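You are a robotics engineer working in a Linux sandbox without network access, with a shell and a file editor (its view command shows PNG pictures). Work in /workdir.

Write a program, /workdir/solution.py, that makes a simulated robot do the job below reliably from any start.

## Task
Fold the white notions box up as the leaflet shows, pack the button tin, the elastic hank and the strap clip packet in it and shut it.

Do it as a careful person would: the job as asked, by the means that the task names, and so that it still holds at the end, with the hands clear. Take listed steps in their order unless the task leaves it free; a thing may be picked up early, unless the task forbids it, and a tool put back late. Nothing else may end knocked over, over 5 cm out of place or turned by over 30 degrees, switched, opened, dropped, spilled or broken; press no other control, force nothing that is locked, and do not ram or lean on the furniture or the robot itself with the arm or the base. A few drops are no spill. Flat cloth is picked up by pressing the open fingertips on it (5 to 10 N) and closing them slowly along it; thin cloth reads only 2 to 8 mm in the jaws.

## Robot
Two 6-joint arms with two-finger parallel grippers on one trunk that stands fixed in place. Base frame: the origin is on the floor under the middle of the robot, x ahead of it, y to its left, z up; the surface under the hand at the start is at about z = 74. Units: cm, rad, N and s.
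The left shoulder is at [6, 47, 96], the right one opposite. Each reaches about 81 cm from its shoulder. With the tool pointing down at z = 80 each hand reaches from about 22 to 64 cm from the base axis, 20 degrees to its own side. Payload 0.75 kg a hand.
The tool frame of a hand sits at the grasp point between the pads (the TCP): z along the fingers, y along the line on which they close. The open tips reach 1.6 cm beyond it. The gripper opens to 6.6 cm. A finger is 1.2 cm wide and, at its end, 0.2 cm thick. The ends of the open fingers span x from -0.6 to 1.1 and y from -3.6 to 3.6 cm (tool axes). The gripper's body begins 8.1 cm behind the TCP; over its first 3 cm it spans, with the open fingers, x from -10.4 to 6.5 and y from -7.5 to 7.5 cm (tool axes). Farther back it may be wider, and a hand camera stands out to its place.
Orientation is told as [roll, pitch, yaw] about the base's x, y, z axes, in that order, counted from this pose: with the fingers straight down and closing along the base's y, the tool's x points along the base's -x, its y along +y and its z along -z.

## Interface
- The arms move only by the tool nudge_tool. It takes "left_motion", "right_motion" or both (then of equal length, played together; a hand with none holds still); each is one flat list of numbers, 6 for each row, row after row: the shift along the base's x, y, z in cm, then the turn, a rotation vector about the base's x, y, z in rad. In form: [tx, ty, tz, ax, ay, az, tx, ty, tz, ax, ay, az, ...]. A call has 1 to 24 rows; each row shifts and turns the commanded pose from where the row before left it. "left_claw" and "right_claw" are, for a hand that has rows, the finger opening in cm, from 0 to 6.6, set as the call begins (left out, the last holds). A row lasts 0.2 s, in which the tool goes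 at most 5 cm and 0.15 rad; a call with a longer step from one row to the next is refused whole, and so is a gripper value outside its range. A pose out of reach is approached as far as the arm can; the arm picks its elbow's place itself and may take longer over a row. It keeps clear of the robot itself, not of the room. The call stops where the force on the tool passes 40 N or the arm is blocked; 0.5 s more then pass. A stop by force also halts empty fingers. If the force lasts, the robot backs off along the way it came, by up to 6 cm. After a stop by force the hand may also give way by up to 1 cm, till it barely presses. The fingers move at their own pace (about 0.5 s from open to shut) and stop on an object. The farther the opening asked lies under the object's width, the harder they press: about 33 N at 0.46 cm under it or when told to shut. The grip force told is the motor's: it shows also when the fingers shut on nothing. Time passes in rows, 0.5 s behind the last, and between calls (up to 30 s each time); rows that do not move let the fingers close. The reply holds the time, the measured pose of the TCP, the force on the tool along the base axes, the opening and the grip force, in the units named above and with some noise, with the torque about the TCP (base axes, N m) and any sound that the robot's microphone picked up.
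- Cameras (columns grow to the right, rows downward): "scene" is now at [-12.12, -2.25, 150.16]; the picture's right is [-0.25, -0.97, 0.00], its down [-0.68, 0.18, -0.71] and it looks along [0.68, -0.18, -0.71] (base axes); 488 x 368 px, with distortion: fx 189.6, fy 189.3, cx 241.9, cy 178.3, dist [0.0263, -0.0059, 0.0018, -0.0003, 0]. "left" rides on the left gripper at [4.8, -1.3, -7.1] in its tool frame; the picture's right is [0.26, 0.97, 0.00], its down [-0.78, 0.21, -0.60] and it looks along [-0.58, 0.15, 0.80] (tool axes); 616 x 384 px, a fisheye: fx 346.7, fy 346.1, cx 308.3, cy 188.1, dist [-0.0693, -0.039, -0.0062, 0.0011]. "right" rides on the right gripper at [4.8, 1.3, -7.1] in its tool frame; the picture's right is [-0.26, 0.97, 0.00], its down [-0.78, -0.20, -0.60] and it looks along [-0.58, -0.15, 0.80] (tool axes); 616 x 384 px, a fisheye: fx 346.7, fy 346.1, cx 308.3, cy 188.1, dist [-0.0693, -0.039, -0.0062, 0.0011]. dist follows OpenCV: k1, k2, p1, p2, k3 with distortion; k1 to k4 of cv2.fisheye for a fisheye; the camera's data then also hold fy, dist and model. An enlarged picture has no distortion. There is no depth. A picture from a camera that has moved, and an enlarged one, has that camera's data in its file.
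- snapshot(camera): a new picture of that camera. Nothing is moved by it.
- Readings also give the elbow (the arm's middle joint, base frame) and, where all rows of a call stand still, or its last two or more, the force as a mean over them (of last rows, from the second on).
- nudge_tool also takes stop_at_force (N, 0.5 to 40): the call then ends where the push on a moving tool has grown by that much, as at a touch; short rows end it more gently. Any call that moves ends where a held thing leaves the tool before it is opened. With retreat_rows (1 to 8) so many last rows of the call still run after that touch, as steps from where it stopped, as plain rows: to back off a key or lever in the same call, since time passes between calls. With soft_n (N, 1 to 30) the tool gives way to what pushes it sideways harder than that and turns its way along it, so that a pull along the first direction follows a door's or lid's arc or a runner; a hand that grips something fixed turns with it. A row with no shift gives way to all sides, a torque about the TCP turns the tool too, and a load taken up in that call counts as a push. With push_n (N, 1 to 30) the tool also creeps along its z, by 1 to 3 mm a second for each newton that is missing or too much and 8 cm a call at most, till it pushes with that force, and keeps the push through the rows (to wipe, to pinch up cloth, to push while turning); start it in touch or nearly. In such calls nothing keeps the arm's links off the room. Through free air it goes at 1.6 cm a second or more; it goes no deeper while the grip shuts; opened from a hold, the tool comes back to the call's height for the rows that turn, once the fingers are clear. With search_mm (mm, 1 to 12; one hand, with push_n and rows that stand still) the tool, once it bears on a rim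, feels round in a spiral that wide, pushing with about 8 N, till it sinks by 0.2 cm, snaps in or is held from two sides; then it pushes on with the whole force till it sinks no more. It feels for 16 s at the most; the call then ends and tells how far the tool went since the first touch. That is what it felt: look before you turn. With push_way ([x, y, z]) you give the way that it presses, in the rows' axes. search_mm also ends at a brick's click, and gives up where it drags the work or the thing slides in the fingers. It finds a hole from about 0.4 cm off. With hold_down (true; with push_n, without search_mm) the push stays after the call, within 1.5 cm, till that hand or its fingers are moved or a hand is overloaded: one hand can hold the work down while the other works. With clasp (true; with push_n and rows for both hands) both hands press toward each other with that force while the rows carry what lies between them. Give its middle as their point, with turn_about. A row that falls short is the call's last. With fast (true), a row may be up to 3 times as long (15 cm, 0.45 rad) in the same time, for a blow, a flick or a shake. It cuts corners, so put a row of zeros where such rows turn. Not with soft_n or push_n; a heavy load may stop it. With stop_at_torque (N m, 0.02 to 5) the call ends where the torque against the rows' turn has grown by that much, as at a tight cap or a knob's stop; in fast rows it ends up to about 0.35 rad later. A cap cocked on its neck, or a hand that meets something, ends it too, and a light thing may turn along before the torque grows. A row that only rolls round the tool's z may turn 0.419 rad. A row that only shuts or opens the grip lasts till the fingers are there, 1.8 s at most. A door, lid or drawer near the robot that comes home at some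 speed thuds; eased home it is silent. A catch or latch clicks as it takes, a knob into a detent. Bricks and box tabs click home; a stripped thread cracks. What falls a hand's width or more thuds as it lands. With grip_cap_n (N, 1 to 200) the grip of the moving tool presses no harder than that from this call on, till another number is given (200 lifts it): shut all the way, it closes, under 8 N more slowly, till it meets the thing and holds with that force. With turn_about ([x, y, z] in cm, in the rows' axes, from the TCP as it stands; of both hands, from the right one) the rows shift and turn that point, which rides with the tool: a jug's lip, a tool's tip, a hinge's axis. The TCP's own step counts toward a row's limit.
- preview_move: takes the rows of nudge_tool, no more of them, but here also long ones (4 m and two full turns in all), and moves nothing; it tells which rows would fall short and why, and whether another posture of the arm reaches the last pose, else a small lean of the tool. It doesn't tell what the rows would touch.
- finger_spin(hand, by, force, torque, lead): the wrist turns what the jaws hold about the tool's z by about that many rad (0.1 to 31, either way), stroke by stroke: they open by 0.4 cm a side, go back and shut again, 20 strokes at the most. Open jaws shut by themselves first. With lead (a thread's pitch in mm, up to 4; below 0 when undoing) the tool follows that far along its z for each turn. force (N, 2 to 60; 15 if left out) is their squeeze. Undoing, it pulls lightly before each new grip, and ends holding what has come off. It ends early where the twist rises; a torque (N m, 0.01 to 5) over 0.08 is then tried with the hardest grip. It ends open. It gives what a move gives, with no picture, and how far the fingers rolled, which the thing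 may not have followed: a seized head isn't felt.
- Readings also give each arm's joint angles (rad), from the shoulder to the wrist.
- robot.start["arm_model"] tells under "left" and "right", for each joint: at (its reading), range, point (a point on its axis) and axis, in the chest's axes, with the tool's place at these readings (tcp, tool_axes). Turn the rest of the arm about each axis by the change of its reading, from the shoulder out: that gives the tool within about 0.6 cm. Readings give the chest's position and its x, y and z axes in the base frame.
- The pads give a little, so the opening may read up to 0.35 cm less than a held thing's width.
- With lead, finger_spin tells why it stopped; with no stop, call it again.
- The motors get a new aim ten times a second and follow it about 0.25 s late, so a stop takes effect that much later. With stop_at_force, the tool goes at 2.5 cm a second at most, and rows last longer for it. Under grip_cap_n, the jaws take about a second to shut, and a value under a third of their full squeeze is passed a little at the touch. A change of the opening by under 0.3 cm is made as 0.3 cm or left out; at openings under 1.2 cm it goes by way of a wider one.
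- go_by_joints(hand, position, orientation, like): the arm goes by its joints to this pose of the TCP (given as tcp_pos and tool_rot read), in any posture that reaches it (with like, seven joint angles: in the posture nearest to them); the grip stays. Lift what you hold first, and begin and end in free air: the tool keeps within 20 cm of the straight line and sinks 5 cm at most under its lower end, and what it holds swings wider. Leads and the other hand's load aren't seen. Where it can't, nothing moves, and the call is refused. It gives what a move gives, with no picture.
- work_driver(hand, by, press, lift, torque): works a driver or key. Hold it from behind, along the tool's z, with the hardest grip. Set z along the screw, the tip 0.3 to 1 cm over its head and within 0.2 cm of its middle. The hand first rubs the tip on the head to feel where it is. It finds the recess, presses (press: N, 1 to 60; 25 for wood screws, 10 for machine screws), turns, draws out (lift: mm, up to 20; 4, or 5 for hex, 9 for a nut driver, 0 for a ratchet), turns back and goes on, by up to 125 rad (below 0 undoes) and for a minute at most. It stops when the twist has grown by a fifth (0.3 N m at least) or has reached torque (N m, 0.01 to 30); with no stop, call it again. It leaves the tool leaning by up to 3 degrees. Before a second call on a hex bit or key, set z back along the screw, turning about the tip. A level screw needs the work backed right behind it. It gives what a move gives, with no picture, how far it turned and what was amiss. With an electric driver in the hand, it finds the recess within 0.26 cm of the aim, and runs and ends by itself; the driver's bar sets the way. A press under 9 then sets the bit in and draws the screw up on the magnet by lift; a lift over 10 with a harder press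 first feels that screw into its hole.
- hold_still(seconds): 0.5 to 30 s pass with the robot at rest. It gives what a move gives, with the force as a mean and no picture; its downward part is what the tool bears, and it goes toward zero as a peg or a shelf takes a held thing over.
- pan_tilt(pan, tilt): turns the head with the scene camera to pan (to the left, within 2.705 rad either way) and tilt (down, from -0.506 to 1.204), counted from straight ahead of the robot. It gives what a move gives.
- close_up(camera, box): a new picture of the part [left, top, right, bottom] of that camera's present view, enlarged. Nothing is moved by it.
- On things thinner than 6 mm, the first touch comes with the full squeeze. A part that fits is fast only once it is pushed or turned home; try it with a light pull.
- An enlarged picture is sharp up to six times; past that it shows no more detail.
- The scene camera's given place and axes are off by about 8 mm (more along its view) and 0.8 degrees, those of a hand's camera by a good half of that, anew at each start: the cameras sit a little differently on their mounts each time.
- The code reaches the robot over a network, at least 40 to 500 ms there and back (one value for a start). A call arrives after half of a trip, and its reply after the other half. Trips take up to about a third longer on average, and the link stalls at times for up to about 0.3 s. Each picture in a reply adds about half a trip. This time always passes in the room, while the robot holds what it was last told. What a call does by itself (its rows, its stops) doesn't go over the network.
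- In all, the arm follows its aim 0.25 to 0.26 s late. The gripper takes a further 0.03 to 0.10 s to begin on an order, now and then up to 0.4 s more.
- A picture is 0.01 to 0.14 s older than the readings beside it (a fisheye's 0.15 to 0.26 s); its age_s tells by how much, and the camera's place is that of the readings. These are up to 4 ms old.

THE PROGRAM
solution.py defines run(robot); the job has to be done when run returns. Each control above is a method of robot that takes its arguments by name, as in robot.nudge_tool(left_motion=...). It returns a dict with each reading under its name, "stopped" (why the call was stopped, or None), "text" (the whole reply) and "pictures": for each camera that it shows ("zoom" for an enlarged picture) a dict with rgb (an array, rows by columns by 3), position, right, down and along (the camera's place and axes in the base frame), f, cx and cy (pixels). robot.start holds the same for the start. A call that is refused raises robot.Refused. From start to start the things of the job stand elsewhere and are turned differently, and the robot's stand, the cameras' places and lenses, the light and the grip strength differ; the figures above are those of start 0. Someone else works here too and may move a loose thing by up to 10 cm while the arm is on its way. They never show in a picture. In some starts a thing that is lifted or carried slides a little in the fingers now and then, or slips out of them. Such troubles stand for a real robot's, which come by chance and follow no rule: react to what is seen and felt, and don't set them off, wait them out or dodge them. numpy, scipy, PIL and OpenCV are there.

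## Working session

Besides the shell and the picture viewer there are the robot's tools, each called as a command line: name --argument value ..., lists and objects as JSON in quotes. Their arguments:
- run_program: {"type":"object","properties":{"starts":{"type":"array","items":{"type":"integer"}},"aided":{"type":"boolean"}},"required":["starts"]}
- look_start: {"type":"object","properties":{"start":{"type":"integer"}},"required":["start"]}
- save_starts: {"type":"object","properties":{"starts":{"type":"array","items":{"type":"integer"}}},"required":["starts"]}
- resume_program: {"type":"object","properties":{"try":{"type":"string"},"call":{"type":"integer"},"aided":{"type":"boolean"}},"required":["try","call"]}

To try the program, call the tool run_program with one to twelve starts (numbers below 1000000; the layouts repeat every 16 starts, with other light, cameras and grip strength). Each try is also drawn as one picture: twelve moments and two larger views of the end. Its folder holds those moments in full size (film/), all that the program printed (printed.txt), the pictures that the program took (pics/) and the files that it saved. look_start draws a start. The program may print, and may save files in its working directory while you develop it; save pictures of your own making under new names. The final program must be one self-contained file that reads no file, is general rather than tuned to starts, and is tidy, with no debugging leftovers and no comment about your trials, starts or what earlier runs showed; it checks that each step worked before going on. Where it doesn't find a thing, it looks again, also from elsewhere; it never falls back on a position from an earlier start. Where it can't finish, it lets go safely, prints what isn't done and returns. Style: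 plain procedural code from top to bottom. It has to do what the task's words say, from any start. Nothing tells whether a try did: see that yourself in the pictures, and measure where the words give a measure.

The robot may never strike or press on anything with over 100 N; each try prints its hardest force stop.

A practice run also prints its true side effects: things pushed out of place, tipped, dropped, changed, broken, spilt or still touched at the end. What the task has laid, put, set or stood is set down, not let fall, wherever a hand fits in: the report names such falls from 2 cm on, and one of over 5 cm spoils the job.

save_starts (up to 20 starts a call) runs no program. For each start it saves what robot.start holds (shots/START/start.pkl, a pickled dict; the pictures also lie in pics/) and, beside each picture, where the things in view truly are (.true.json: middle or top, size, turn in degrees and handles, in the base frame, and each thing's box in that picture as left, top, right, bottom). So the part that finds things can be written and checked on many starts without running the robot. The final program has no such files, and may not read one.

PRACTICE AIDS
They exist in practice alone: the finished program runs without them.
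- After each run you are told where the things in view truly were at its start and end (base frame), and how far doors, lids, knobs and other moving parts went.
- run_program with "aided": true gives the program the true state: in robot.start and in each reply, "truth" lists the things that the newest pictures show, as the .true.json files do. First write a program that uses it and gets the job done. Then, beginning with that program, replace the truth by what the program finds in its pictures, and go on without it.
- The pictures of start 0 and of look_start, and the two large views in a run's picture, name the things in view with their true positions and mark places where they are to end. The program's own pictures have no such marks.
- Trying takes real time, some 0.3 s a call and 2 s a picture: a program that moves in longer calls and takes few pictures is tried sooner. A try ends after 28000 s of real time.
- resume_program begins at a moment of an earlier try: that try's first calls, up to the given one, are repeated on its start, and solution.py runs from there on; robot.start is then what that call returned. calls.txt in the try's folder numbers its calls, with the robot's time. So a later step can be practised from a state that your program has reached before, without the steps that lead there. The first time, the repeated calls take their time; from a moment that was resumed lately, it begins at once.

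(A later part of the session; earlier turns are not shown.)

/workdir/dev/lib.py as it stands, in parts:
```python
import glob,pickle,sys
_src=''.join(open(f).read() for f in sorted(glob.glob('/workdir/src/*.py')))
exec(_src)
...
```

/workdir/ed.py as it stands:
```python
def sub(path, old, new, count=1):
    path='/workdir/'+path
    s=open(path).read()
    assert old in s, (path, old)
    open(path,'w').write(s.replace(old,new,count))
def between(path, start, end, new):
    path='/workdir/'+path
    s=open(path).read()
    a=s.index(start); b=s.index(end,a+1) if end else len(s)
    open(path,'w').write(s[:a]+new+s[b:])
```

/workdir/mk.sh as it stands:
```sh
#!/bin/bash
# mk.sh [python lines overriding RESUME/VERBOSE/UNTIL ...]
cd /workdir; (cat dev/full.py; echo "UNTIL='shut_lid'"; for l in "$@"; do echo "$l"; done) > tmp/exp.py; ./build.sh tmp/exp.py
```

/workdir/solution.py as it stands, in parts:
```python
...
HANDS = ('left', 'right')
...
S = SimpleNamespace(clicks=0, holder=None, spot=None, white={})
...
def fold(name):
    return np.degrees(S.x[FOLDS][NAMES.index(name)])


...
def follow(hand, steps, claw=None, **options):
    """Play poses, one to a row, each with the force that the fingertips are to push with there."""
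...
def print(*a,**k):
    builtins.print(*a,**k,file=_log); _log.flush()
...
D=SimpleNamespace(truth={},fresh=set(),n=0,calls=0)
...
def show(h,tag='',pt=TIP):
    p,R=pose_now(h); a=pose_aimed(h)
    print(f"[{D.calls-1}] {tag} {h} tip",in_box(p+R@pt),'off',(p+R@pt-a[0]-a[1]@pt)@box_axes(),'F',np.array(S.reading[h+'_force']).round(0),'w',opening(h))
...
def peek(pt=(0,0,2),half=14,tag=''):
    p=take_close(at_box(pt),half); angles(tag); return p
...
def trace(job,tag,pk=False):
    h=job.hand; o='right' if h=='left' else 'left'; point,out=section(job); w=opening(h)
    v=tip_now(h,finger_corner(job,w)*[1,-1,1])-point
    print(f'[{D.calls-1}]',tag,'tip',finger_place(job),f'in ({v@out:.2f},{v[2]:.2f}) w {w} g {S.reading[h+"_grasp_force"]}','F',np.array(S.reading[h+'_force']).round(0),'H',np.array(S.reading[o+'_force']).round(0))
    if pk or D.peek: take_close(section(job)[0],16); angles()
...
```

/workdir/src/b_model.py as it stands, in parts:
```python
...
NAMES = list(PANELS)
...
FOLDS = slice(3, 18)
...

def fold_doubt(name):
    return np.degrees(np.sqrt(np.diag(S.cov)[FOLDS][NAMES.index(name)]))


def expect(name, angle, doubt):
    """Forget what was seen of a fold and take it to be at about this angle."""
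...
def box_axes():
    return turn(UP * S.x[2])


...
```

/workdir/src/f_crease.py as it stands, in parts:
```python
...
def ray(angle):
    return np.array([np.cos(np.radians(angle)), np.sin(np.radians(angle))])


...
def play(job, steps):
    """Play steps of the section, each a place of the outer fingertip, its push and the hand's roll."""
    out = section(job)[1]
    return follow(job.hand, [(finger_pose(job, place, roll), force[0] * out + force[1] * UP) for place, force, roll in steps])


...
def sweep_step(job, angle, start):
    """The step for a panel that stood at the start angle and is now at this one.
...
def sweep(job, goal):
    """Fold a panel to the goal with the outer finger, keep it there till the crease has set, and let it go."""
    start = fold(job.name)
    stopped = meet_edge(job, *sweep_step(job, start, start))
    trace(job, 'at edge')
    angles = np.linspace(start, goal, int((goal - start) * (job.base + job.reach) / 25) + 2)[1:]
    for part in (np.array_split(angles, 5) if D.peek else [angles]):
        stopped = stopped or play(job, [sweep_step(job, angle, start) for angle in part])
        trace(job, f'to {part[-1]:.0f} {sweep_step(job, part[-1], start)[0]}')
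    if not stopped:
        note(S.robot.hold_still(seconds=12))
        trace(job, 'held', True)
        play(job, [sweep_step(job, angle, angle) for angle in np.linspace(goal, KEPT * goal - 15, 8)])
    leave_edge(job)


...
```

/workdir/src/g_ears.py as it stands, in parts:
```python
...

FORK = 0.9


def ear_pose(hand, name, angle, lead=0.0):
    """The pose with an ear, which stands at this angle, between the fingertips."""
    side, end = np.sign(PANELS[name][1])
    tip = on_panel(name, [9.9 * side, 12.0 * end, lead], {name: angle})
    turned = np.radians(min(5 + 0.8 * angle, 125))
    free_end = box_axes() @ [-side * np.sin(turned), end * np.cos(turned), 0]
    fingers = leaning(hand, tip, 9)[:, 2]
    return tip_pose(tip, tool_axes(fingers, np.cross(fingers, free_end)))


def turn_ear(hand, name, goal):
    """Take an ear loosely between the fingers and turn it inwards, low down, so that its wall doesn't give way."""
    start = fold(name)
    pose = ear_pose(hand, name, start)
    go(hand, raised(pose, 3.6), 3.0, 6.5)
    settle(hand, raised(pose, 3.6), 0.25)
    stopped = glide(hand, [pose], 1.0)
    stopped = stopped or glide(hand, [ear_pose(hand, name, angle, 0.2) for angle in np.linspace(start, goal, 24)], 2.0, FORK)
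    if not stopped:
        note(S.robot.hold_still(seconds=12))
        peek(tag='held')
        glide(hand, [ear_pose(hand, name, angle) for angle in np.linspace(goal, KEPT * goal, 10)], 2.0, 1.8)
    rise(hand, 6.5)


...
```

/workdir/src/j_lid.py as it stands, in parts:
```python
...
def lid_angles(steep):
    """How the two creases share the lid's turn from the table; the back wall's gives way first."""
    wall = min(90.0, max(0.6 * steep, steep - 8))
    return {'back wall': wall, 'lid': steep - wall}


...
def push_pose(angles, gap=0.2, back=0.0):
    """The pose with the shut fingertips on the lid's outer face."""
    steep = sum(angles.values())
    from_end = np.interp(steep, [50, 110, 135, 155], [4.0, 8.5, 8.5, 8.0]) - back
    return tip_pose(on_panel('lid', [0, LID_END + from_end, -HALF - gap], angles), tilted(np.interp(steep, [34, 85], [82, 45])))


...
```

```bash
cd /workdir && cat src/i_items.py src/j_lid.py
```

```text
# ---------------------------------------------------------------- seeing the three things

COMPASS = np.array([ray(angle) for angle in range(0, 360, 15)])
TOPS = np.array([(x, y, TABLE + 1.0) for x in np.arange(18.0, 68.0) for y in np.arange(-62.0, 62.0)])


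def slab(length, width, height):
    return np.array(block((-length / 2, 0, length / 2), (-width / 2, width / 2), (0, height)))


def thing(name, body, patch, tint, spot):
    """A thing to pack: its shape, that of its coloured part, tests of log colours for that, and its spot in the box."""
    return SimpleNamespace(name=name, body=body, patch=patch, tint=np.array(tint), spot=spot,
                           width=np.ptp(body[:, 1]), round=len(body) > 12, place=None)


DRUM = np.array([(*2.5 * way, z) for way in COMPASS for z in (0.0, 2.1)])
TIN = thing('button tin', DRUM, DRUM, [(1.0, -1.7, 0.7, -0.16)], (-3.0, 2.9, 0.0))
HANK = thing('elastic hank', slab(7.8, 4.0, 1.8), slab(3.05, 3.95, 1.8), [(0.0, 1.0, -1.0, -0.2), (-1.0, 1.4, -0.4, 0.0)],
             (3.6, 1.5, np.pi / 2))
PACKET = thing('strap clip packet', slab(6.2, 4.2, 2.0), slab(6.2, 4.2, 2.0), [(-1.0, 0.0, 1.0, -0.45)], (-2.7, -3.6, 0.0))
THINGS = (TIN, HANK, PACKET)


def level_at(point):
    """The height of what a thing lies on there: the table, or the card that lies on it."""
    spot = in_box([*point[:2], TABLE])[None, :2]
    lying = [name for name in NAMES if all(abs(fold(n)) < 15 for n in ancestors(name))]
    return TABLE + 2 * HALF * any(inside(spot, PANELS[name][3])[0] for name in lying)


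def laid(points, place, level=None):
    """Points of a thing that lies at this place (x, y and the direction of its length)."""
    return points @ turn(UP * place[2]).T + [*place[:2], level_at(place) if level is None else level]


def dark_ends(cam, light, place):
    """Whether the hank's black ends show on both sides of its band."""
    points = laid(np.array(block((-2.8, 0.0, 2.8), np.linspace(-1.5, 1.5, 7), (1.8,))), place)
    rows = map_coordinates(light, project(cam, points).T[::-1], order=1, mode='nearest').reshape(3, 7)
    first, band, last = np.percentile(rows, 70, axis=1)
    return band - max(first, last) > 0.45


def spot_thing(picture, item):
    """The place at which a thing's outline fits a patch of its colour, and how badly; None if there is no such patch.

    The patch has to take in the thing's whole top; its sides may be hidden, or too dark to show their colour.
    """
    source = picture['source']
    cam, fingers, _ = camera_of(picture, S.x, S.arm[source].slack if source in HANDS else 0.0)
    logs = log_colours(picture, S.white[source])
    mask = (logs @ item.tint[:, :3].T + item.tint[:, 3] > 0).all(2).astype(np.uint8)
    mask = cv2.morphologyEx(mask, cv2.MORPH_CLOSE, np.ones((5, 5), np.uint8))
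    tops, upper = TOPS[in_view(cam, TOPS, 0)], item.patch[:, 2] > 0
    pixels, best = project(cam, tops), None
    for contour in cv2.findContours(mask, cv2.RETR_EXTERNAL, cv2.CHAIN_APPROX_SIMPLE)[0] if len(tops) else []:
        reach = (contour[:, 0] @ COMPASS.T).max(0) + 0.5
        away = np.linalg.norm(pixels - (reach @ COMPASS) * 2 / len(COMPASS), axis=1)
        start = tops[away.argmin()]
        distance, level = np.linalg.norm(start - cam['position']), level_at(start)
        scale = cam['f'] / distance
        if away.min() > 1.5 * scale or not 2.0 < 2 * reach.mean() / scale < 10.0 or cam['position'][2] - start[2] < 0.55 * distance:
            continue

        def miss(place):
            corners = (project(cam, laid(item.patch, place, level)) @ COMPASS.T - reach) / scale
            top, whole = corners[upper].max(0), corners.max(0)
            return np.where(np.abs(top) < np.abs(whole), top, whole) * np.where(top * whole < 0, 0.4, 1.0)

        for yaw in [0.0] if item.round else np.radians([0, 45, 90, 135]):
            fit = least_squares(miss, [*start[:2], yaw], loss='soft_l1', f_scale=0.1, max_nfev=25)
            badness, top = np.abs(fit.fun).mean(), laid(item.patch[upper], fit.x, level)
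            clear = in_view(cam, top, 0).all() and not any(hidden_by(solid, cam['position'], top, 0).any() for solid in fingers)
            if clear and badness < (best[1] if best else 0.6) and (item is not HANK or dark_ends(cam, logs[..., 1], fit.x)):
                best = fit.x, badness
    return best


def see_thing(picture, item, within=np.inf):
    """Take a thing's place from a picture; tells whether the picture shows it, this near to its last place."""
    found = spot_thing(picture, item)
    if found is None or found[1] > 0.25:
        return False
    place = found[0]
    if item.place is not None:
        if np.linalg.norm((place - item.place)[:2]) > within:
            return False
        place[2] = item.place[2] + (0.0 if item.round else wrap(2 * (place[2] - item.place[2])) / 2)
    item.place = place
    return True


def find_thing(item):
    """Search the table for a thing with the head camera, and if need be with the hands' cameras."""
    side = -1 if item is PACKET else 1
    near = [] if item.place is None else [(*item.place[:2], 18)]
    for x, y, half_width in near + [(42, 34 * side, 26), (40, 0, 26), (42, -34 * side, 26)]:
        if see_thing(take_close(np.array([x, y, TABLE]), half_width), item):
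            return
    for hand in HANDS[::side]:
        for x, y in ((28, 36), (26, 50), (28, 14), (28, -4), (36, 26)):
            go(hand, (np.array([x, y * SIGN[hand], 98.0]), tool_axes(-UP, [0, 1, 0])), OPEN)
            if see_thing(take(hand), item):
                return park(hand)
        park(hand)
    raise Trouble(f'the {item.name} is not to be seen')


# ---------------------------------------------------------------- moving the three things

def grip_pose(place, pitch, lift=0.0):
    """The pose with the fingertips astride a thing at this place, or so high over the table."""
    R = turn(UP * place[2]) @ tool_axes([np.sin(pitch), 0, -np.cos(pitch)], [0, 1, 0])
    return tip_pose(np.r_[place[:2], (TABLE + lift if lift else level_at(place)) + 0.6], R)


def view_pose(place, pitch, height):
    p, R = grip_pose(place, pitch, height)
    return p + 0.35 * height * R[:, 0], R


def carry_poses(start, goal, pitch, lift):
    """The poses of a carry, which is as high as the lift only where the walls are, and of setting down."""
    places = np.linspace(start, goal, int(np.linalg.norm((goal - start)[:2]) / 2) + 2)
    away = [np.abs(in_box([*place[:2], 0])[:2]).max() for place in places]
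    heights = np.interp(away, [13.5, 16.0], [lift, min(lift, 4.6)])
    return [grip_pose(place, pitch, height) for place, height in zip(places, heights)] + [grip_pose(goal, pitch)]


def plan_carry(item, goal, lift):
    """Choose a hand, its turn round the thing, the goal's turn and a pitch of the fingers that the arm manages well."""
    plans = []
    for hand in HANDS:
        for yaw in item.place[2] + np.arange(0, 2 * np.pi, np.pi / (4 if item.round else 1)):
            for swing in wrap(goal[2] - yaw + np.arange(0, 2 * np.pi, np.pi / (2 if item.round else 1))):
                for pitch in (0.0, 0.2, -0.2, 0.35, -0.35) if abs(swing) < (0.8 if item.round else 2.8) else ():
                    start, end = np.r_[item.place[:2], yaw], np.r_[goal[:2], yaw + swing]
                    way = [grip_pose(place, pitch, lift) for place in np.linspace(start, end, 4)]
                    margin = ease(hand, [view_pose(start, pitch, 10), grip_pose(start, pitch), *way, view_pose(end, pitch, 10)])
                    if margin > 0.03:
                        plans.append((margin - 0.4 * abs(pitch) - 0.02 * abs(swing), hand, yaw, yaw + swing, pitch))
    if not plans:
        raise Trouble(f'the {item.name} lies out of reach')
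    return max(plans)[1:]


def come_over(hand, item, pitch):
    """Bring the open hand down over a thing in stages; tells whether the thing was seen to stay in its place."""
    for height, within in ((10.0, 3.0), (5.0, 0.7)):
        before = item.place.copy()
        go(hand, view_pose(before, pitch, height), OPEN, height)
        if not see_thing(take(hand), item):
            park(hand)
            find_thing(item)
            return False
        if np.linalg.norm((item.place - before) * [1, 1, 5]) > within:
            return False
    return True


def holds(hand, item):
    return abs(opening(hand) - item.width) < 0.7


def carry(item, goal, lift):
    """One try at taking a thing to a goal, at this height over the table. The hand ends looking at where it left it."""
    hand, item.place[2], end_yaw, pitch = plan_carry(item, goal, lift)
    print('plan', item.name, hand, item.place, end_yaw, pitch)
    if not come_over(hand, item, pitch) or is_packed(item):
        return park(hand)
    goal, pose = np.r_[goal[:2], end_yaw], grip_pose(item.place, pitch)
    glide(hand, [raised(pose, 2.5)], 1.5, min(OPEN, item.width + 2.0))
    in_free_air(hand)
    settle(hand, raised(pose, 2.5))
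    if not glide(hand, [pose], 0.8):
        glide(hand, [pose] * 7, 1.0, 0.0, grip_cap_n=30)
    show(hand, 'gripped')
    if holds(hand, item):
        *over, down = carry_poses(item.place, goal, pitch, lift)
        stopped = glide(hand, over, 2.0, loaded=True)
        in_free_air(hand)
        show(hand, 'over')
        item.place[:2] = tip_now(hand)[:2]
        if not stopped and holds(hand, item):
            settle(hand, over[-1])
            glide(hand, [raised(down, 1.0)], 1.0, loaded=True) or glide(hand, [down] * 2, 0.4, loaded=True)
            show(hand, 'down')
            item.place = goal
    glide(hand, [pose_now(hand)] * 4, 1.0, min(OPEN, item.width + 0.8))
    rise(hand, 7.0)
    go(hand, view_pose(item.place, pitch, 10.0), OPEN, 10.0)
    picture = take(hand)
    seen = {other.name: see_thing(picture, other, np.inf if other is item else 4.0) for other in THINGS}
    titems()
    park(hand)
    if not seen[item.name]:
        find_thing(item)


def room_beside(shapes):
    """For each cell of the grid, how far it is from the nearest of these outlines."""
    return GRID * cv2.distanceTransform(1 - cover(shapes, 1e4 * UP, TABLE), cv2.DIST_L2, 5)


def room_at(room, points):
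    return room[tuple(np.clip(np.round((points[:, :2] - GRID_CORNER) / GRID).astype(int), 0, np.array(GRID_SHAPE) - 1).T)]


def clear_the_way(goal):
    """Set aside what lies where the box slides to the goal, or where the fingers work at its edges there."""
    for item in THINGS:
        for _ in range(4):
            on_way = room_beside([shape for place in np.linspace(S.x[PLACE], goal, 8) for shape in box_outlines(place)])
            room = np.minimum(on_way + 1.5, room_beside(box_outlines(goal)))
            if is_packed(item) or room_at(room, laid(item.body, item.place)).min() > 2.7:
                break
            room = np.minimum(room, room_beside([laid(other.body, other.place) for other in THINGS if other is not item]))
            spots = TOPS[(TOPS[:, 0] > 31) & (TOPS[:, 0] < 48), :2]
            shortfall = [4.0 - room_at(room, laid(item.body, np.r_[spot, item.place[2]], TABLE)).min() for spot in spots]
            cost = np.linalg.norm(spots - item.place[:2], axis=1) + 30 * np.maximum(0, shortfall)
            park(*HANDS)
            carry(item, np.r_[spots[cost.argmin()], item.place[2]], 3.2)


def spot_in_box(item):
    return np.r_[at_box([*item.spot[:2], 0])[:2], S.x[2] + item.spot[2]]


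def is_packed(item):
    """Whether a thing lies near its spot and clear of where the wings and the flap come down."""
    points = in_box(laid(item.body, item.place))[:, :2]
    return np.abs(points).max() < 6.7 and np.linalg.norm(points.mean(0) - item.spot[:2]) < 1.0


def pack_things():
    for item in THINGS:
        find_thing(item)
    for _ in range(14):
        outside = [item for item in THINGS if not is_packed(item)]
        if not outside:
            return
        see_box()
        carry(outside[0], spot_in_box(outside[0]), 5.8)
    raise Trouble(f'the {outside[0].name} is not in the box')


# ---------------------------------------------------------------- the lid

LID_END = -29.28
TUCK_WIDTH = 4.6


def fold_wings_and_flap():
    """The wings are to slide in freely; the flap is left springy, as its press on the front wall keeps the lid shut."""
    hold_down('left', (0, -16.5), lean=0.85)
    crease(crease_job('right', 'near wing', (-7.7, -24), 3.45, (1, 0)), 91, 155)
    crease(crease_job('right', 'far wing', (7.7, -24), 3.45, (1, 0)), 91, 150)
    park('right')
    hold_down('left', (0, -14), lean=0.85)
    crease(crease_job('right', 'flap', (0, LID_END), 3.32, (0, 1)), 58, 112)
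    park('right')
    let_up()


def lid_angles(steep):
    """How the two creases share the lid's turn from the table; the back wall's gives way first."""
    wall = min(90.0, max(0.6 * steep, steep - 8))
    return {'back wall': wall, 'lid': steep - wall}


def tilted(lean):
    """Tool axes with the fingers leaning by this many degrees from straight down towards the front wall."""
    return box_axes() @ tool_axes([0, np.sin(np.radians(lean)), -np.cos(np.radians(lean))], [0, 1, 0])


def wing_pose(angles):
    """The pose with the near wing between the fingertips."""
    lean = np.radians(np.interp(sum(angles.values()), [0, 80], [-5, 25]))
    R = box_axes() @ tool_axes([0, -np.sin(lean), -np.cos(lean)], [1, 0, 0])
    return tip_pose(on_panel('near wing', [-9.5, -19.5, 0], angles), R)


def raise_back_wall(goal):
    """Lift the lid by a wing, near its crease, so that the back wall is what folds."""
    start = {name: fold(name) for name in ('back wall', 'lid')}
    pose = wing_pose(start)
    go('right', raised(pose, 3.0), 3.0)
    settle('right', raised(pose, 3.0), 0.25)
    glide('right', [pose], 1.0)
    glide('right', [pose] * 6, 1.0, 0.0, grip_cap_n=8)
    show('right', 'pinched'); peek((0, -8, 7), 26)
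    way = [(wing_pose(lid_angles(steep)), min(steep / 8, 2.6) * box_axes() @ np.r_[0, ray(90 - steep)])
           for steep in np.linspace(sum(start.values()), goal, 24)]
    stopped = follow('right', way)
    show('right', 'up'); peek((0, -8, 7), 26)
    if not stopped:
        note(S.robot.hold_still(seconds=12))
        glide('right', [wing_pose({'back wall': steep, 'lid': 0}) for steep in np.linspace(goal, 0.5 * goal, 12)], 2.0, push=0)
    show('right', 'down'); peek((0, -8, 7), 26)
    glide('right', [pose_aimed('right')] * 3, 1.0, 3.0, 0)
    shift('right', box_axes() @ [0, 3, 6], 2.0)
    in_free_air('right')


def push_pose(angles, gap=0.2, back=0.0):
    """The pose with the shut fingertips on the lid's outer face."""
    steep = sum(angles.values())
    from_end = np.interp(steep, [50, 110, 135, 155], [4.0, 8.5, 8.5, 8.0]) - back
    return tip_pose(on_panel('lid', [0, LID_END + from_end, -HALF - gap], angles), tilted(np.interp(steep, [34, 85], [82, 45])))


def swing_lid(goal):
    """Get the right fingertips under the lid and push it over, until the wings are inside the side walls."""
    start = {name: fold(name) for name in ('back wall', 'lid')}
    go('right', push_pose(start, 1.5, 6.5), 0.0, 22.0)
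    glide('right', [push_pose(start, 1.2)], 1.5)
    show('right', 'under'); peek((0, -8, 7), 26)
    way = [(push_pose(lid_angles(steep)), 2.5 * box_axes() @ np.r_[0, ray(90 - steep)])
           for steep in np.linspace(sum(start.values()), goal, 48)]
    for k in range(0, 48, 12):
        stopped = follow('right', way[k:k + 12])
        show('right', 'swing'); peek((0, -4, 7), 26)
    return stopped


def tuck_pose(steep, from_end, tilt=24.0, width=TUCK_WIDTH):
    """The pose with one fingertip on the lid and the other, by the jaws' tilt against the lid, before the flap."""
    R = tilted(180 - steep - tilt)
    return on_panel('lid', [0, LID_END + from_end, -HALF], lid_angles(steep)) - R @ (TIP - [0, width / 2, 0]), R


def back_pose(gap):
    """The pose with the back of the shut fingers against the top of the back wall."""
    return tip_pose(at_box([0, -9.3 - gap, 2.2]), tilted(14))


def tuck_flap(steep):
    """The left hand takes the lid over and pushes the flap in against the right, which backs the box; then down."""
    forward = box_axes() @ [0, 1, 0]
    go('left', raised(tuck_pose(steep, 2.0), 2.0), TUCK_WIDTH, 16.0)
    settle('left', raised(tuck_pose(steep, 2.0), 2.0), 0.25)
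    glide('left', [tuck_pose(steep, 2.0), tuck_pose(steep + 3, 2.0)], 0.7, push=-2 * UP)
    show('left', 'on lid'); peek((0, 0, 5), 20)
    shift('right', 2 * UP - 4 * forward, 1.5, push=0)
    glide('right', [raised(back_pose(3.5), 6.0), back_pose(2.0)], 2.0)
    in_free_air('right')
    glide('left', [tuck_pose(163, 2.2)], 0.5)
    glide('right', [back_pose(0.0)], 0.5)
    show('right', 'backed'); peek((0, 0, 5), 20)
    way = line_path('left', [tuck_pose(163, 4.7)] * 3, 0.25)
    press = np.interp(np.linspace(0, 1, len(way)), [0.4, 0.85], [0, 9])[:, None] * forward
    drive({'left': way, 'right': line_path('right', [back_pose(0.0)], 1.0)}, pushes={'left': -press - 3 * UP, 'right': press})
    show('left', 'tucked'); show('right', 'tucked'); peek((0, 0, 5), 20)
    glide('left', [tuck_pose(172.5, 4.7)] * 2, 0.3)
    show('left', 'down'); peek((0, 0, 5), 20)
    for width, tilt, force in ((5.3, 20, 5), (6.0, 17, 0), (OPEN, 13, 0)):
        drive({'left': line_path('left', [tuck_pose(172.5, 4.7, tilt, width)] * 2, 1.0),
               'right': line_path('right', [back_pose(0.0)], 1.0)},
              {'left': width}, {'left': -force * forward - 3 * UP, 'right': force * forward})
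        show('left', 'open'); peek((0, 0, 5), 20)
    shift('right', 2 * UP - 5 * forward, 1.5)
    glide('left', [tuck_pose(180, 4.7, -8, OPEN)], 0.4)
    glide('left', [tuck_pose(180, 4.7, -8, OPEN)] * 6, push=-12 * UP)
    show('left', 'flush'); peek((0, 0, 5), 20)
    glide('left', [pose_aimed('left')] * 3, push=0)


def see_lid(*guesses):
    """See how the back wall and the lid stand, near one of the guesses; gives the lid's turn from the table."""
    for half_width in (26, 18, 34):
        loosen(0.5, 2.0)
        if study(take_close(at_box([0, -6, 6]), half_width), [dict(zip(('back wall', 'lid'), guess)) for guess in guesses]):
            return fold('back wall') + fold('lid')
    raise Trouble('the lid is not to be seen')


def shut_lid():
    park(*HANDS)
    for _ in range(6):
        steep = see_lid((0, 0), (35, 0), (60, 58), (75, 65), (88, 82), (88, 92))
        if steep > 175:
            return
        if steep < 25:
            hold_down('left', FREE_SPOT)
            raise_back_wall(85)
            rise('right', 22.0)
            if see_lid((35, 0), (0, 0), (50, 0)) < 25:
                continue
        hold_down('left', (0, 8.45), 4.7, 1.0)
        swing_lid(153)
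        S.holder = None
        glide('left', [pose_aimed('left')] * 3, push=0)
        shift('left', box_axes() @ [0, 6, 4], 1.5)
        in_free_air('left')
        if abs(see_lid((90, 62), (60, 58)) - 153) < 12:
            tuck_flap(153)
        park(*HANDS)
    raise Trouble('the lid does not stay shut')
```

```bash
cd /workdir && cat > tmp/edit.py <<'E'
from ed import *
sub('src/g_ears.py', '''FORK = 0.9


def ear_pose''', '''def ear_pose''')
sub('src/g_ears.py', '''    """Take an ear loosely between the fingers and turn it inwards, low down, so that its wall doesn't give way."""
    start = fold(name)
''', '''    """Take an ear loosely between the fingers and turn it inwards, low down, so that its wall doesn't give way.

    The hand stands more askew to the far ears, so these need a wider fork.
    """
    start, (fork, lead) = fold(name), (1.25, 0.35) if 'far' in name else (0.9, 0.2)
''')
sub('src/g_ears.py', "[ear_pose(hand, name, angle, 0.2) for angle in np.linspace(start, goal, 24)], 2.0, FORK)", "[ear_pose(hand, name, angle, lead) for angle in np.linspace(start, goal, 24)], 2.0, fork)")
E
PYTHONPATH=. python3 tmp/edit.py && ./mk.sh && cp solution.py tmp/sol_next.py && cat dev/full.py dev/dbg.py dev/tail.py sum.py; ls runs | tail -3
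```

```text
RESUME=None
VERBOSE=False
def _quiet():
    global trace,show,peek
    if not VERBOSE:
        trace=lambda *a,**k: None
        show=lambda *a,**k: None
        peek=lambda *a,**k: None
def titems():
    for it in THINGS:
        t=D.truth.get(it.name)
        if t and 'B' in D.truth: print('   true',it.name,(np.array(t['centre'][:2])-tplace()[:2])@turn(UP*tplace()[2])[:2,:2],t['yaw'],t['centre'][2],t.get('tilt'),'believed',None if it.place is None else in_box([*it.place[:2],0])[:2])
def _wrap(name,fn):
    def f(*a,**k):
        save_state(name+"_%d"%(D.calls-1)); print(f'=== {name} at call {D.calls-1} t {S.reading["time_s"]:.0f}')
        r=fn(*a,**k)
        if name in('pack_things','slide_box'): titems()
        return r
    return f
STEPS=tuple((n,_wrap(f.__name__,f)) for n,f in STEPS)
slide_box=_wrap('slide_box',slide_box)
_full=run
def run(robot):
    global STEPS
    _quiet()
    if RESUME is None:
        _full(robot)
    else:
        load_state(robot,f'/workdir/runs/{RESUME[0]}/{RESUME[1]}.pkl')
        names=['slide_box','fold_sides','fold_ears','set_sides_upright','fold_front','fold_wings_and_flap','pack_things','shut_lid']
        first=RESUME[2] if len(RESUME)>2 else RESUME[1].rsplit('_',1)[0]
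        k=names.index(first)
        if k==0: slide_box()
        for n,f in STEPS[max(0,k-1):names.index(UNTIL)]: work_at(f)
    print(f'=== end at call {D.calls-1} t {S.reading["time_s"]:.0f}')
    take_close(at_box([0,0,3]),16); angles('END'); titems()
import pickle, time, builtins, traceback
_log=open('log.txt','w')
def print(*a,**k):
    builtins.print(*a,**k,file=_log); _log.flush()
np.set_printoptions(precision=2, suppress=True, linewidth=200)
TN={'far side':'left side','near side':'right side','far front ear':'left front ear','near front ear':'right front ear','far back ear':'left back ear','near back ear':'right back ear','far wing':'left lid wing','near wing':'right lid wing','flap':'lid flap'}
D=SimpleNamespace(truth={},fresh=set(),n=0,calls=0)
_note=note
def note(r):
    D.calls+=1
    if r.get('truth') and r.get('pictures'):
        D.fresh=set()
        for t in r['truth']:
            n=t['name'].replace('white notions box','B'); D.truth[n]=t; D.fresh.add(n)
    if r.get('stopped'): print('   STOP',r['stopped'][:100],'@',' '.join(f'{f.name}:{f.lineno}' for f in traceback.extract_stack()[-7:-2] if f.name not in ('drive','glide','follow','play','f','work_at','run')))
    for l in r.get('text','').split('\n'):
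        if l and not l.startswith(('stops so far','left_','right_','time_s','chest','head','left joints','right joints')) and l!='taken' and 'times; it has' not in l and not r.get('stopped'): print('   TEXT',l[:200])
    return _note(r)
def tfold(n):
    t=D.truth.get('B '+TN.get(n,n)); return t['now'] if t else 0.0
def tplace():
    t=D.truth['B']; return np.array([t['centre'][0],t['centre'][1],wrap(np.radians(t['yaw']-180))])
def ab(n): return ''.join(w[0] for w in n.split()).upper() if ' ' in n else n
AB={n:ab(n) for n in NAMES}; AB['far wing']='fwing'; AB['near wing']='nwing'
def tstr(): return ' '.join(f"{AB[n]}={tfold(n):.0f}{'' if 'B '+TN.get(n,n) in D.fresh else '?'}" for n in NAMES[1:] if abs(tfold(n))>1.5)
def angles(tag=''):
    if 'B' not in D.truth: return
    t=D.truth['B']
    print(f'[{D.calls-1}]',tag,tstr(),'| box',t['centre'][:2],round(np.degrees(tplace()[2])),t['tilt'] or '')
def use_truth(doubt=1.0):
    for n in NAMES[1:]:
        if abs(tfold(n))>1 or abs(fold(n))>1: expect(n,tfold(n),doubt if 'B '+TN.get(n,n) in D.fresh else 6)
def show(h,tag='',pt=TIP):
    p,R=pose_now(h); a=pose_aimed(h)
    print(f"[{D.calls-1}] {tag} {h} tip",in_box(p+R@pt),'off',(p+R@pt-a[0]-a[1]@pt)@box_axes(),'F',np.array(S.reading[h+'_force']).round(0),'w',opening(h))
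def overlay(fit,name=None):
    im=fit.picture['rgb'][:,:,::-1].copy()
    if fit.count:
        for u,g in zip(fit.at,fit.good): cv2.circle(im,tuple(u.round().astype(int)),1,(0,0,255) if g else (255,128,0),-1)
    D.n+=1; cv2.imwrite(f'ov_{D.calls-1:03d}_{name or fit.picture["source"]}.jpg',im)
def report(fit,tag=''):
    overlay(fit)
    if fit.count: print(f'[{D.calls-1}] fit',tag,fit.picture['source'],f'share {fit.share:.2f} n {fit.count} sur {fit.surprise:.1f} place',fit.x[:2],f'{np.degrees(fit.x[2]):.1f}',' '.join(f"{AB[n]}={np.degrees(fit.x[FOLDS][k]):.0f}" for k,n in enumerate(NAMES) if abs(fit.x[FOLDS][k])>.03 and (D.only is None or AB[n] in D.only)))
    else: print('fit failed',tag)
def peek(pt=(0,0,2),half=14,tag=''):
    p=take_close(at_box(pt),half); angles(tag); return p
def dlook(h,reach=12,tag=''):
    p=take(h); use_truth(); f=fit_box(p,S.x,reach); report(f,tag)
    if f.share>.5: accept(f)
    return f
def setup(robot):
    S.robot=robot; note(robot.start); reset_belief(); S.arm={h:load_arm(h) for h in HANDS}
    for h in HANDS: start_from_here(h)
def save_state(name='state'):
    S.things=[None if t.place is None else t.place.copy() for t in THINGS]
    pickle.dump((S.x,S.cov,S.arm,{k:v for k,v in S.__dict__.items() if k not in('robot','reading','x','cov','arm')},D.truth,D.calls),open(f'{name}.pkl','wb'))
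def load_state(robot,path):
    S.robot=robot; S.x,S.cov,S.arm,rest,D.truth,D.calls=pickle.load(open(path,'rb')); S.__dict__.update(rest); D.calls-=1; note(robot.start)
    if not hasattr(S,'holder'): S.holder=None
    if not S.white: S.white={k:np.exp([v[0],0,v[1]]) for k,v in pickle.load(open('/workdir/tmp/white.pkl','rb'))[path.rsplit('/',1)[0]].items()}
    for t,p in zip(THINGS,getattr(S,'things',[None]*3)): t.place=p
    for a in S.arm.values():
        if not hasattr(a,'push'): a.push,a.bend=np.zeros(3),np.zeros(6)
def dcalib(robot):
    setup(robot)
    travel({h:(np.array([28,36*s,100.]),tool_axes([0,0,-1],[0,1,0])) for h,s in (('left',1),('right',-1))})
    note(robot.pan_tilt(pan=0.0,tilt=0.9)); take('scene')
    S.x[PLACE]=tplace()
    f=fit_box(take_close(at_box([0,-7,0]),32),S.x,30); report(f); accept(f)
    for h,s in (('left',1),('right',-1)):
        for k,(pt,fi,cl) in enumerate((([-3,4*s-3,10],[.2,-.35*s,-1],[s,.6,0]),([-6,6*s-4,8],[.05,-.1*s,-1],[0,1,0]),([0,4*s-4,8],[.3,-.5*s,-1],[s,-.4,0]))):
            travel({h:box_pose(pt,fi,cl)})
            p=take(h)
            if k==0: S.arm[h].mount=find_mount(h,p); print(S.arm[h].mount[0])
            f=fit_box(p,S.x,40); report(f); accept(f)
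        travel({h:box_pose([-6,22*s,18],[0,0,-1],[s,.6,0])})
        print(h,np.degrees(S.x[OFFSET[h]]))

_accept=accept
def accept(fit):
    _accept(fit); report(fit)
    if 'B' in D.truth:
        angles(' true')
_best_fit=best_fit
def best_fit(picture,names=({},),tries=14):
    t=time.process_time(); x=(S.x.copy(),S.cov.copy()); f=_best_fit(picture,names,tries)
    ok=f.count and all(shows(f,n) for n in names[0])
    if f.share<.78 or not ok:
        print(f'[{D.calls-1}] POOR FIT {picture["source"]} share {f.share:.2f} n {f.count} shows {ok} t {time.process_time()-t:.1f}'); overlay(f,'poor')
    pickle.dump((picture,x,S.arm,names,{n:tfold(n) for n in NAMES[1:]},D.truth.get('B')),open(f'fit_{D.calls-1:03d}.pkl','wb'))
    return f
D.peek=False
def trace(job,tag,pk=False):
    h=job.hand; o='right' if h=='left' else 'left'; point,out=section(job); w=opening(h)
    v=tip_now(h,finger_corner(job,w)*[1,-1,1])-point
    print(f'[{D.calls-1}]',tag,'tip',finger_place(job),f'in ({v@out:.2f},{v[2]:.2f}) w {w} g {S.reading[h+"_grasp_force"]}','F',np.array(S.reading[h+'_force']).round(0),'H',np.array(S.reading[o+'_force']).round(0))
    if pk or D.peek: take_close(section(job)[0],16); angles()
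D.only=None
_tstr=tstr
def tstr(): return ' '.join(w for w in _tstr().split() if D.only is None or w.split('=')[0] in D.only)
D.P=12
_run=run
def run(robot):
    try: _run(robot)
    except Exception: print(traceback.format_exc()[-900:])
import sys,glob,re,os
n=int(sys.argv[1]) if len(sys.argv)>1 else 1
for d in sorted(glob.glob('/workdir/runs/*'),key=lambda s:(int(os.path.basename(s).split('_')[0]),int(s.split('start')[1])))[-n:]:
    p=d+'/log.txt'
    if not os.path.exists(p): p=d+'/printed.txt'
    L=open(p).read().split('\n')
    out=[];stops=[];poor=0;last=''
    for l in L:
        m=re.match(r'=== (\w+) at call (\d+) t (\d+)',l)
        if m: out.append(f"{m[1].replace('fold_','').replace('_upright','').replace('_and_flap','').replace('_things','')}@{m[2]}"); last=m[3]
        elif 'STOP' in l:
            m=re.search(r'([\d.]+) N',l); out.append('!'+(m[1] if m else l.split('STOP')[1].strip()[:22].replace(' ','_')))
        elif 'POOR' in l: poor+=1
        elif l.startswith(('Again','Stopped')): out.append('<<'+l[:90]+'>>')
        elif l.startswith('plan'): out.append('c'+l.split()[1][0]+l.split()[3 if l.split()[1]!='strap' else 4][0])
        elif 'TEXT' in l and 'heard' in l: out.append('{'+l.split('heard')[1].strip(': ')[:24]+'}')
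        elif 'Error' in l or 'Refused' in l: out.append('ERR '+l[:200])
    end=[l for l in L if ' END ' in l]
    print(os.path.basename(d),f't={last} poor={poor}',' '.join(out)); 
    if end: print('    ',re.sub(r'\s+',' ',end[-1])[:200])
094_start47
095_start28
096_start28
```

```bash
cd /workdir && cat > tmp/edit.py <<'E'
from ed import *
sub('src/f_crease.py', '''    for part in (np.array_split(angles, 5) if D.peek else [angles]):
        stopped = stopped or play(job, [sweep_step(job, angle, start) for angle in part])
        trace(job, f'to {part[-1]:.0f} {sweep_step(job, part[-1], start)[0]}')
    if not stopped:
''', '''    if not (stopped or play(job, [sweep_step(job, angle, start) for angle in angles])):
''')
sub('src/j_lid.py', '''    way = [(push_pose(lid_angles(steep)), 2.5 * box_axes() @ np.r_[0, ray(90 - steep)])
           for steep in np.linspace(sum(start.values()), goal, 48)]
    for k in range(0, 48, 12):
        stopped = follow('right', way[k:k + 12])
        show('right', 'swing'); peek((0, -4, 7), 26)
    return stopped
''', '''    follow('right', [(push_pose(lid_angles(steep)), 2.5 * box_axes() @ np.r_[0, ray(90 - steep)])
                     for steep in np.linspace(sum(start.values()), goal, 48)])
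    show('right', 'swing'); peek((0, -4, 7), 26)
''')
sub('src/b_model.py', '''def fold_doubt(name):
    return np.degrees(np.sqrt(np.diag(S.cov)[FOLDS][NAMES.index(name)]))


''', '')
E
PYTHONPATH=. python3 tmp/edit.py
cat > final.py <<'E'
import glob,re,sys
s='\n\n'.join(open(f).read().strip('\n')+'\n' for f in sorted(glob.glob('/workdir/src/*.py')))
L=[l for l in s.split('\n') if not re.match(r"\s*(trace\(|show\(|peek\(|titems\(|print\('plan'|for h in HANDS: show)",l)]
s=re.sub(r'\n{4,}','\n\n\n','\n'.join(L))
open(sys.argv[1] if len(sys.argv)>1 else '/workdir/solution.py','w').write(s)
E
python3 final.py tmp/final.py && python3 -m pyflakes tmp/final.py; grep -nE "trace|show\(|peek|titems|D\." tmp/final.py; python3 - <<'E'
import ast,re
s=open('/workdir/tmp/final.py').read()
t=ast.parse(s)
names=[n.name for n in t.body if isinstance(n,ast.FunctionDef)]+[x.id for n in t.body if isinstance(n,ast.Assign) for tt in n.targets for x in ast.walk(tt) if isinstance(x,ast.Name)]
print([n for n in names if len(re.findall(r'\b'+n+r'\b',s))<2])
print(len(s.split('\n')), max(map(len,s.split('\n'))))
E
./mk.sh && cp solution.py tmp/sol_097.py
```

```text
[]
1865 133
python3.13: No module named pyflakes
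```

run_program --starts '[48,49,50,51,52,53,54,55,56,57,58,59]' --aided true

```text
start 48: the program ran to its end; ended at 968 s after 480 calls; force stops 0; side effects: none; picture: runs/097_start48/film.png
truly, at the start (base frame, cm): white notions box middle [39.9, 5.2, 74.1], turned 168.0 degrees; button tin middle [29.4, 29.4, 75.0], turned -63.0 degrees; white notions box inside top [39.8, 5.1, 74.3], turned 168.0 degrees; elastic hank middle [39.1, 30.6, 74.9], turned -125.0 degrees; strap clip packet middle [38.7, -38.5, 75.0], turned -89.0 degrees; white notions box back wall middle [37.5, -5.4, 74.1], turned to -0.0 degrees (shut 90.0, open 0.0); white notions box right back ear middle [27.5, -3.1, 74.1], turned to 0.0 degrees (shut 90.0, open 0.0); white notions box lid middle [35.4, -15.4, 74.1], turned to 0.0 degrees (shut 90.0, open 0.0); white notions box right lid wing middle [26.2, -13.7, 74.1], turned to 0.0 degrees (shut 90.0, open 0.0); white notions box right front ear middle [32.1, 18.2, 74.1], turned to -0.0 degrees (shut 90.0, open 0.0); white notions box right side middle [29.8, 7.4, 74.1], turned to 0.0 degrees (shut 90.0, open 0.0); white notions box left back ear middle [47.6, -7.5, 74.1], turned to 0.0 degrees (shut 90.0, open 0.0); white notions box inner wall middle [43.2, 20.6, 74.1], turned to 0.0 degrees (shut 90.0, open 0.0); white notions box wall top middle [42.7, 18.2, 74.1], turned to -0.0 degrees (shut 90.0, open 0.0); white notions box front wall middle [42.2, 15.8, 74.1], turned to -0.0 degrees (shut 90.0, open 0.0); white notions box left lid wing middle [44.4, -17.7, 74.1], turned to 0.0 degrees (shut 90.0, open 0.0)
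truly, at the end (base frame, cm): white notions box middle [37.8, 4.3, 74.1], turned 174.0 degrees; button tin middle [35.3, 7.6, 75.3], turned -58.0 degrees; white notions box inside top [37.8, 4.1, 74.3], turned 174.0 degrees; elastic hank middle [41.6, 5.5, 75.2], turned -96.0 degrees; strap clip packet middle [34.6, 0.9, 75.3], turned -6.0 degrees; white notions box wall top middle [38.7, 12.6, 78.5], turned to 84.7 degrees (shut 90.0, open 0.0); white notions box front wall middle [38.7, 12.9, 76.3], turned to 89.3 degrees (shut 90.0, open 0.0); white notions box inner wall middle [38.7, 12.2, 76.4], turned to 94.3 degrees (shut 90.0, open 0.0); white notions box lid flap middle [38.6, 11.8, 76.4], turned to 85.7 degrees (shut 90.0, open 0.0); white notions box right side middle [29.7, 5.1, 76.3], turned to 89.5 degrees (shut 90.0, open 0.0); white notions box right lid wing middle [30.1, 4.7, 76.6], turned to 89.9 degrees (shut 90.0, open 0.0); white notions box lid middle [37.7, 3.6, 78.3], turned to 93.9 degrees (shut 90.0, open 0.0); white notions box right back ear middle [31.3, -3.4, 76.3], turned to 89.3 degrees (shut 90.0, open 0.0); white notions box back wall middle [36.9, -4.4, 76.3], turned to 87.3 degrees (shut 90.0, open 0.0); blue sample shorts middle [59.9, 49.3, 77.1], its own corners (two of the hem, then the upper outer ends) [[55.8, 45.3, 74.1], [68.5, 48.1, 74.2], [64.9, 53.1, 74.1], [51.4, 54.0, 74.1]], the middle of its top edge [60.3, 60.1, 74.4], 23% lying open; white notions box left back ear middle [42.7, -4.6, 76.3], turned to 89.9 degrees (shut 90.0, open 0.0)
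truly, parts that move: white notions box back wall turns from 90 (shut) to 0 (open) degrees: -0 at the start, -0.3 to 90.6 on the way, 87.3 at the end; white notions box right back ear turns from 90 (shut) to 0 (open) degrees: 0 at the start, -24.4 to 143.8 on the way, 89.3 at the end; white notions box lid turns from 90 (shut) to 0 (open) degrees: 0 at the start, -0.3 to 93.9 on the way, 93.9 at the end; white notions box right lid wing turns from 90 (shut) to 0 (open) degrees: 0 at the start, 0 to 161.3 on the way, 89.9 at the end; white notions box right front ear turns from 90 (shut) to 0 (open) degrees: -0 at the start, -24.5 to 144.3 on the way, 89.5 at the end; white notions box right side turns from 90 (shut) to 0 (open) degrees: 0 at the start, -0.1 to 144.7 on the way, 89.5 at the end; white notions box left back ear turns from 90 (shut) to 0 (open) degrees: 0 at the start, -27.4 to 150.8 on the way, 89.9 at the end; white notions box inner wall turns from 90 (shut) to 0 (open) degrees: 0 at the start, -0.1 to 110.4 on the way, 94.3 at the end

start 49: the program ran to its end; ended at 1128 s after 551 calls; force stops 1, the hardest at 40 N; side effects: none; picture: runs/097_start49/film.png
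truly, at the start (base frame, cm): white notions box middle [34.7, 0.9, 74.1], turned 163.0 degrees; button tin middle [28.6, 24.9, 75.0], turned -81.0 degrees; white notions box inside top [34.6, 0.7, 74.3], turned 163.0 degrees; elastic hank middle [42.5, 27.0, 74.9], turned -108.0 degrees; strap clip packet middle [39.1, -45.9, 75.0], turned -84.0 degrees; white notions box left back ear middle [41.5, -12.4, 74.1], turned to 0.0 degrees (shut 90.0, open 0.0); white notions box left lid wing middle [37.5, -22.3, 74.1], turned to 0.0 degrees (shut 90.0, open 0.0); white notions box back wall middle [31.6, -9.5, 74.1], turned to -0.0 degrees (shut 90.0, open 0.0); white notions box lid middle [28.6, -19.4, 74.1], turned to 0.0 degrees (shut 90.0, open 0.0); white notions box left side middle [44.6, -2.1, 74.1], turned to 0.0 degrees (shut 90.0, open 0.0); white notions box lid flap middle [25.8, -28.8, 74.1], turned to 0.0 degrees (shut 90.0, open 0.0); white notions box right back ear middle [21.7, -6.5, 74.1], turned to 0.0 degrees (shut 90.0, open 0.0); white notions box right lid wing middle [19.6, -17.0, 74.1], turned to 0.0 degrees (shut 90.0, open 0.0); white notions box right front ear middle [28.0, 14.4, 74.1], turned to -0.0 degrees (shut 90.0, open 0.0); box leaflet middle [68.1, -6.5, 87.3], turned -106.0 degrees; white notions box right side middle [24.8, 3.8, 74.1], turned to 0.0 degrees (shut 90.0, open 0.0)
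truly, at the end (base frame, cm): white notions box middle [39.4, 5.4, 74.1], turned -177.0 degrees; button tin middle [36.3, 8.4, 75.3], turned -72.0 degrees; white notions box inside top [39.5, 5.3, 74.3], turned -177.0 degrees; elastic hank middle [43.0, 7.2, 75.2], turned -87.0 degrees; strap clip packet middle [37.2, 1.7, 75.3], turned 4.0 degrees; white notions box wall top middle [38.9, 13.8, 78.5], turned to 80.6 degrees (shut 90.0, open 0.0); white notions box front wall middle [38.9, 14.1, 76.3], turned to 89.4 degrees (shut 90.0, open 0.0); white notions box inner wall middle [39.0, 13.4, 76.4], turned to 98.3 degrees (shut 90.0, open 0.0); white notions box lid flap middle [39.0, 12.9, 76.9], turned to 87.1 degrees (shut 90.0, open 0.0); white notions box right side middle [31.3, 4.9, 76.3], turned to 89.4 degrees (shut 90.0, open 0.0); white notions box right lid wing middle [31.8, 4.6, 76.9], turned to 89.8 degrees (shut 90.0, open 0.0); white notions box lid middle [39.5, 4.7, 78.5], turned to 92.3 degrees (shut 90.0, open 0.0); blue sample shorts middle [60.0, 44.3, 77.1], its own corners (two of the hem, then the upper outer ends) [[55.8, 40.3, 74.1], [68.5, 43.1, 74.2], [65.0, 48.0, 74.1], [51.4, 49.0, 74.1]], the middle of its top edge [60.3, 55.1, 74.4], 23% lying open; white notions box right back ear middle [34.2, -3.3, 76.3], turned to 89.3 degrees (shut 90.0, open 0.0); white notions box back wall middle [40.0, -3.3, 76.3], turned to 87.2 degrees (shut 90.0, open 0.0); white notions box left lid wing middle [46.9, 5.5, 76.9], turned to 98.6 degrees (shut 90.0, open 0.0)
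truly, parts that move: white notions box left back ear turns from 90 (shut) to 0 (open) degrees: 0 at the start, -27.8 to 153 on the way, 90.5 at the end; white notions box left lid wing turns from 90 (shut) to 0 (open) degrees: 0 at the start, 0 to 165.5 on the way, 98.6 at the end; white notions box back wall turns from 90 (shut) to 0 (open) degrees: -0 at the start, -0.3 to 90.6 on the way, 87.2 at the end; white notions box lid turns from 90 (shut) to 0 (open) degrees: 0 at the start, -0.4 to 92.4 on the way, 92.3 at the end; white notions box left side turns from 90 (shut) to 0 (open) degrees: 0 at the start, 0 to 146 on the way, 89.5 at the end; white notions box lid flap turns from 90 (shut) to 0 (open) degrees: 0 at the start, 0 to 132.6 on the way, 87.1 at the end; white notions box right back ear turns from 90 (shut) to 0 (open) degrees: 0 at the start, -25.2 to 143.2 on the way, 89.3 at the end; white notions box right lid wing turns from 90 (shut) to 0 (open) degrees: 0 at the start, 0 to 158.6 on the way, 89.8 at the end

start 50: the program ran to its end; ended at 1121 s after 606 calls; force stops 3, the hardest at 43 N; side effects: notions box roll is still touched; picture: runs/097_start50/film.png
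truly, at the start (base frame, cm): white notions box middle [42.1, -0.1, 74.1], turned 155.0 degrees; button tin middle [33.1, 35.6, 75.0], turned -61.0 degrees; white notions box inside top [42.0, -0.2, 74.3], turned 155.0 degrees; elastic hank middle [45.1, 32.5, 74.9], turned -96.0 degrees; strap clip packet middle [40.7, -38.5, 75.0], turned -81.0 degrees; white notions box right back ear middle [28.2, -5.5, 74.1], turned to 0.0 degrees (shut 90.0, open 0.0); white notions box right side middle [32.7, 4.3, 74.1], turned to 0.0 degrees (shut 90.0, open 0.0); white notions box back wall middle [37.5, -9.9, 74.1], turned to -0.0 degrees (shut 90.0, open 0.0); white notions box right lid wing middle [24.6, -15.5, 74.1], turned to 0.0 degrees (shut 90.0, open 0.0); white notions box lid middle [33.2, -19.2, 74.1], turned to 0.0 degrees (shut 90.0, open 0.0); white notions box left back ear middle [46.9, -14.2, 74.1], turned to 0.0 degrees (shut 90.0, open 0.0); white notions box right front ear middle [37.4, 14.3, 74.1], turned to -0.0 degrees (shut 90.0, open 0.0); white notions box left lid wing middle [41.5, -23.4, 74.1], turned to 0.0 degrees (shut 90.0, open 0.0); white notions box lid flap middle [29.0, -28.1, 74.1], turned to 0.0 degrees (shut 90.0, open 0.0); white notions box left side middle [51.4, -4.4, 74.1], turned to 0.0 degrees (shut 90.0, open 0.0); white notions box front wall middle [46.7, 9.8, 74.1], turned to -0.0 degrees (shut 90.0, open 0.0)
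truly, at the end (base frame, cm): white notions box middle [27.6, 39.6, 89.4], turned 180.0 degrees; button tin middle [26.8, 37.7, 87.4], turned -47.0 degrees; white notions box inside top [27.6, 39.4, 89.3], turned 180.0 degrees; elastic hank middle [31.4, 37.3, 85.3], turned -73.0 degrees; strap clip packet middle [25.7, 36.3, 83.2], turned -9.0 degrees; white notions box wall top middle [27.5, 37.6, 98.6], turned to 81.0 degrees (shut 90.0, open 0.0); white notions box front wall middle [27.5, 39.8, 98.3], turned to 89.3 degrees (shut 90.0, open 0.0); white notions box inner wall middle [27.5, 39.5, 97.7], turned to 97.9 degrees (shut 90.0, open 0.0); white notions box left front ear middle [32.9, 39.7, 98.1], turned to 89.5 degrees (shut 90.0, open 0.0); white notions box left side middle [35.7, 37.5, 90.1], turned to 89.4 degrees (shut 90.0, open 0.0); white notions box right side middle [19.4, 37.5, 89.9], turned to 89.3 degrees (shut 90.0, open 0.0); white notions box left back ear middle [33.4, 35.2, 81.8], turned to 84.2 degrees (shut 90.0, open 0.0); white notions box right back ear middle [21.9, 35.2, 81.6], turned to 84.0 degrees (shut 90.0, open 0.0); white notions box back wall middle [27.7, 35.6, 79.7], turned to 35.0 degrees (shut 90.0, open 0.0); white notions box left lid wing middle [35.0, 25.3, 77.9], turned to 103.1 degrees (shut 90.0, open 0.0); white notions box lid middle [27.7, 26.0, 76.3], turned to 25.1 degrees (shut 90.0, open 0.0)
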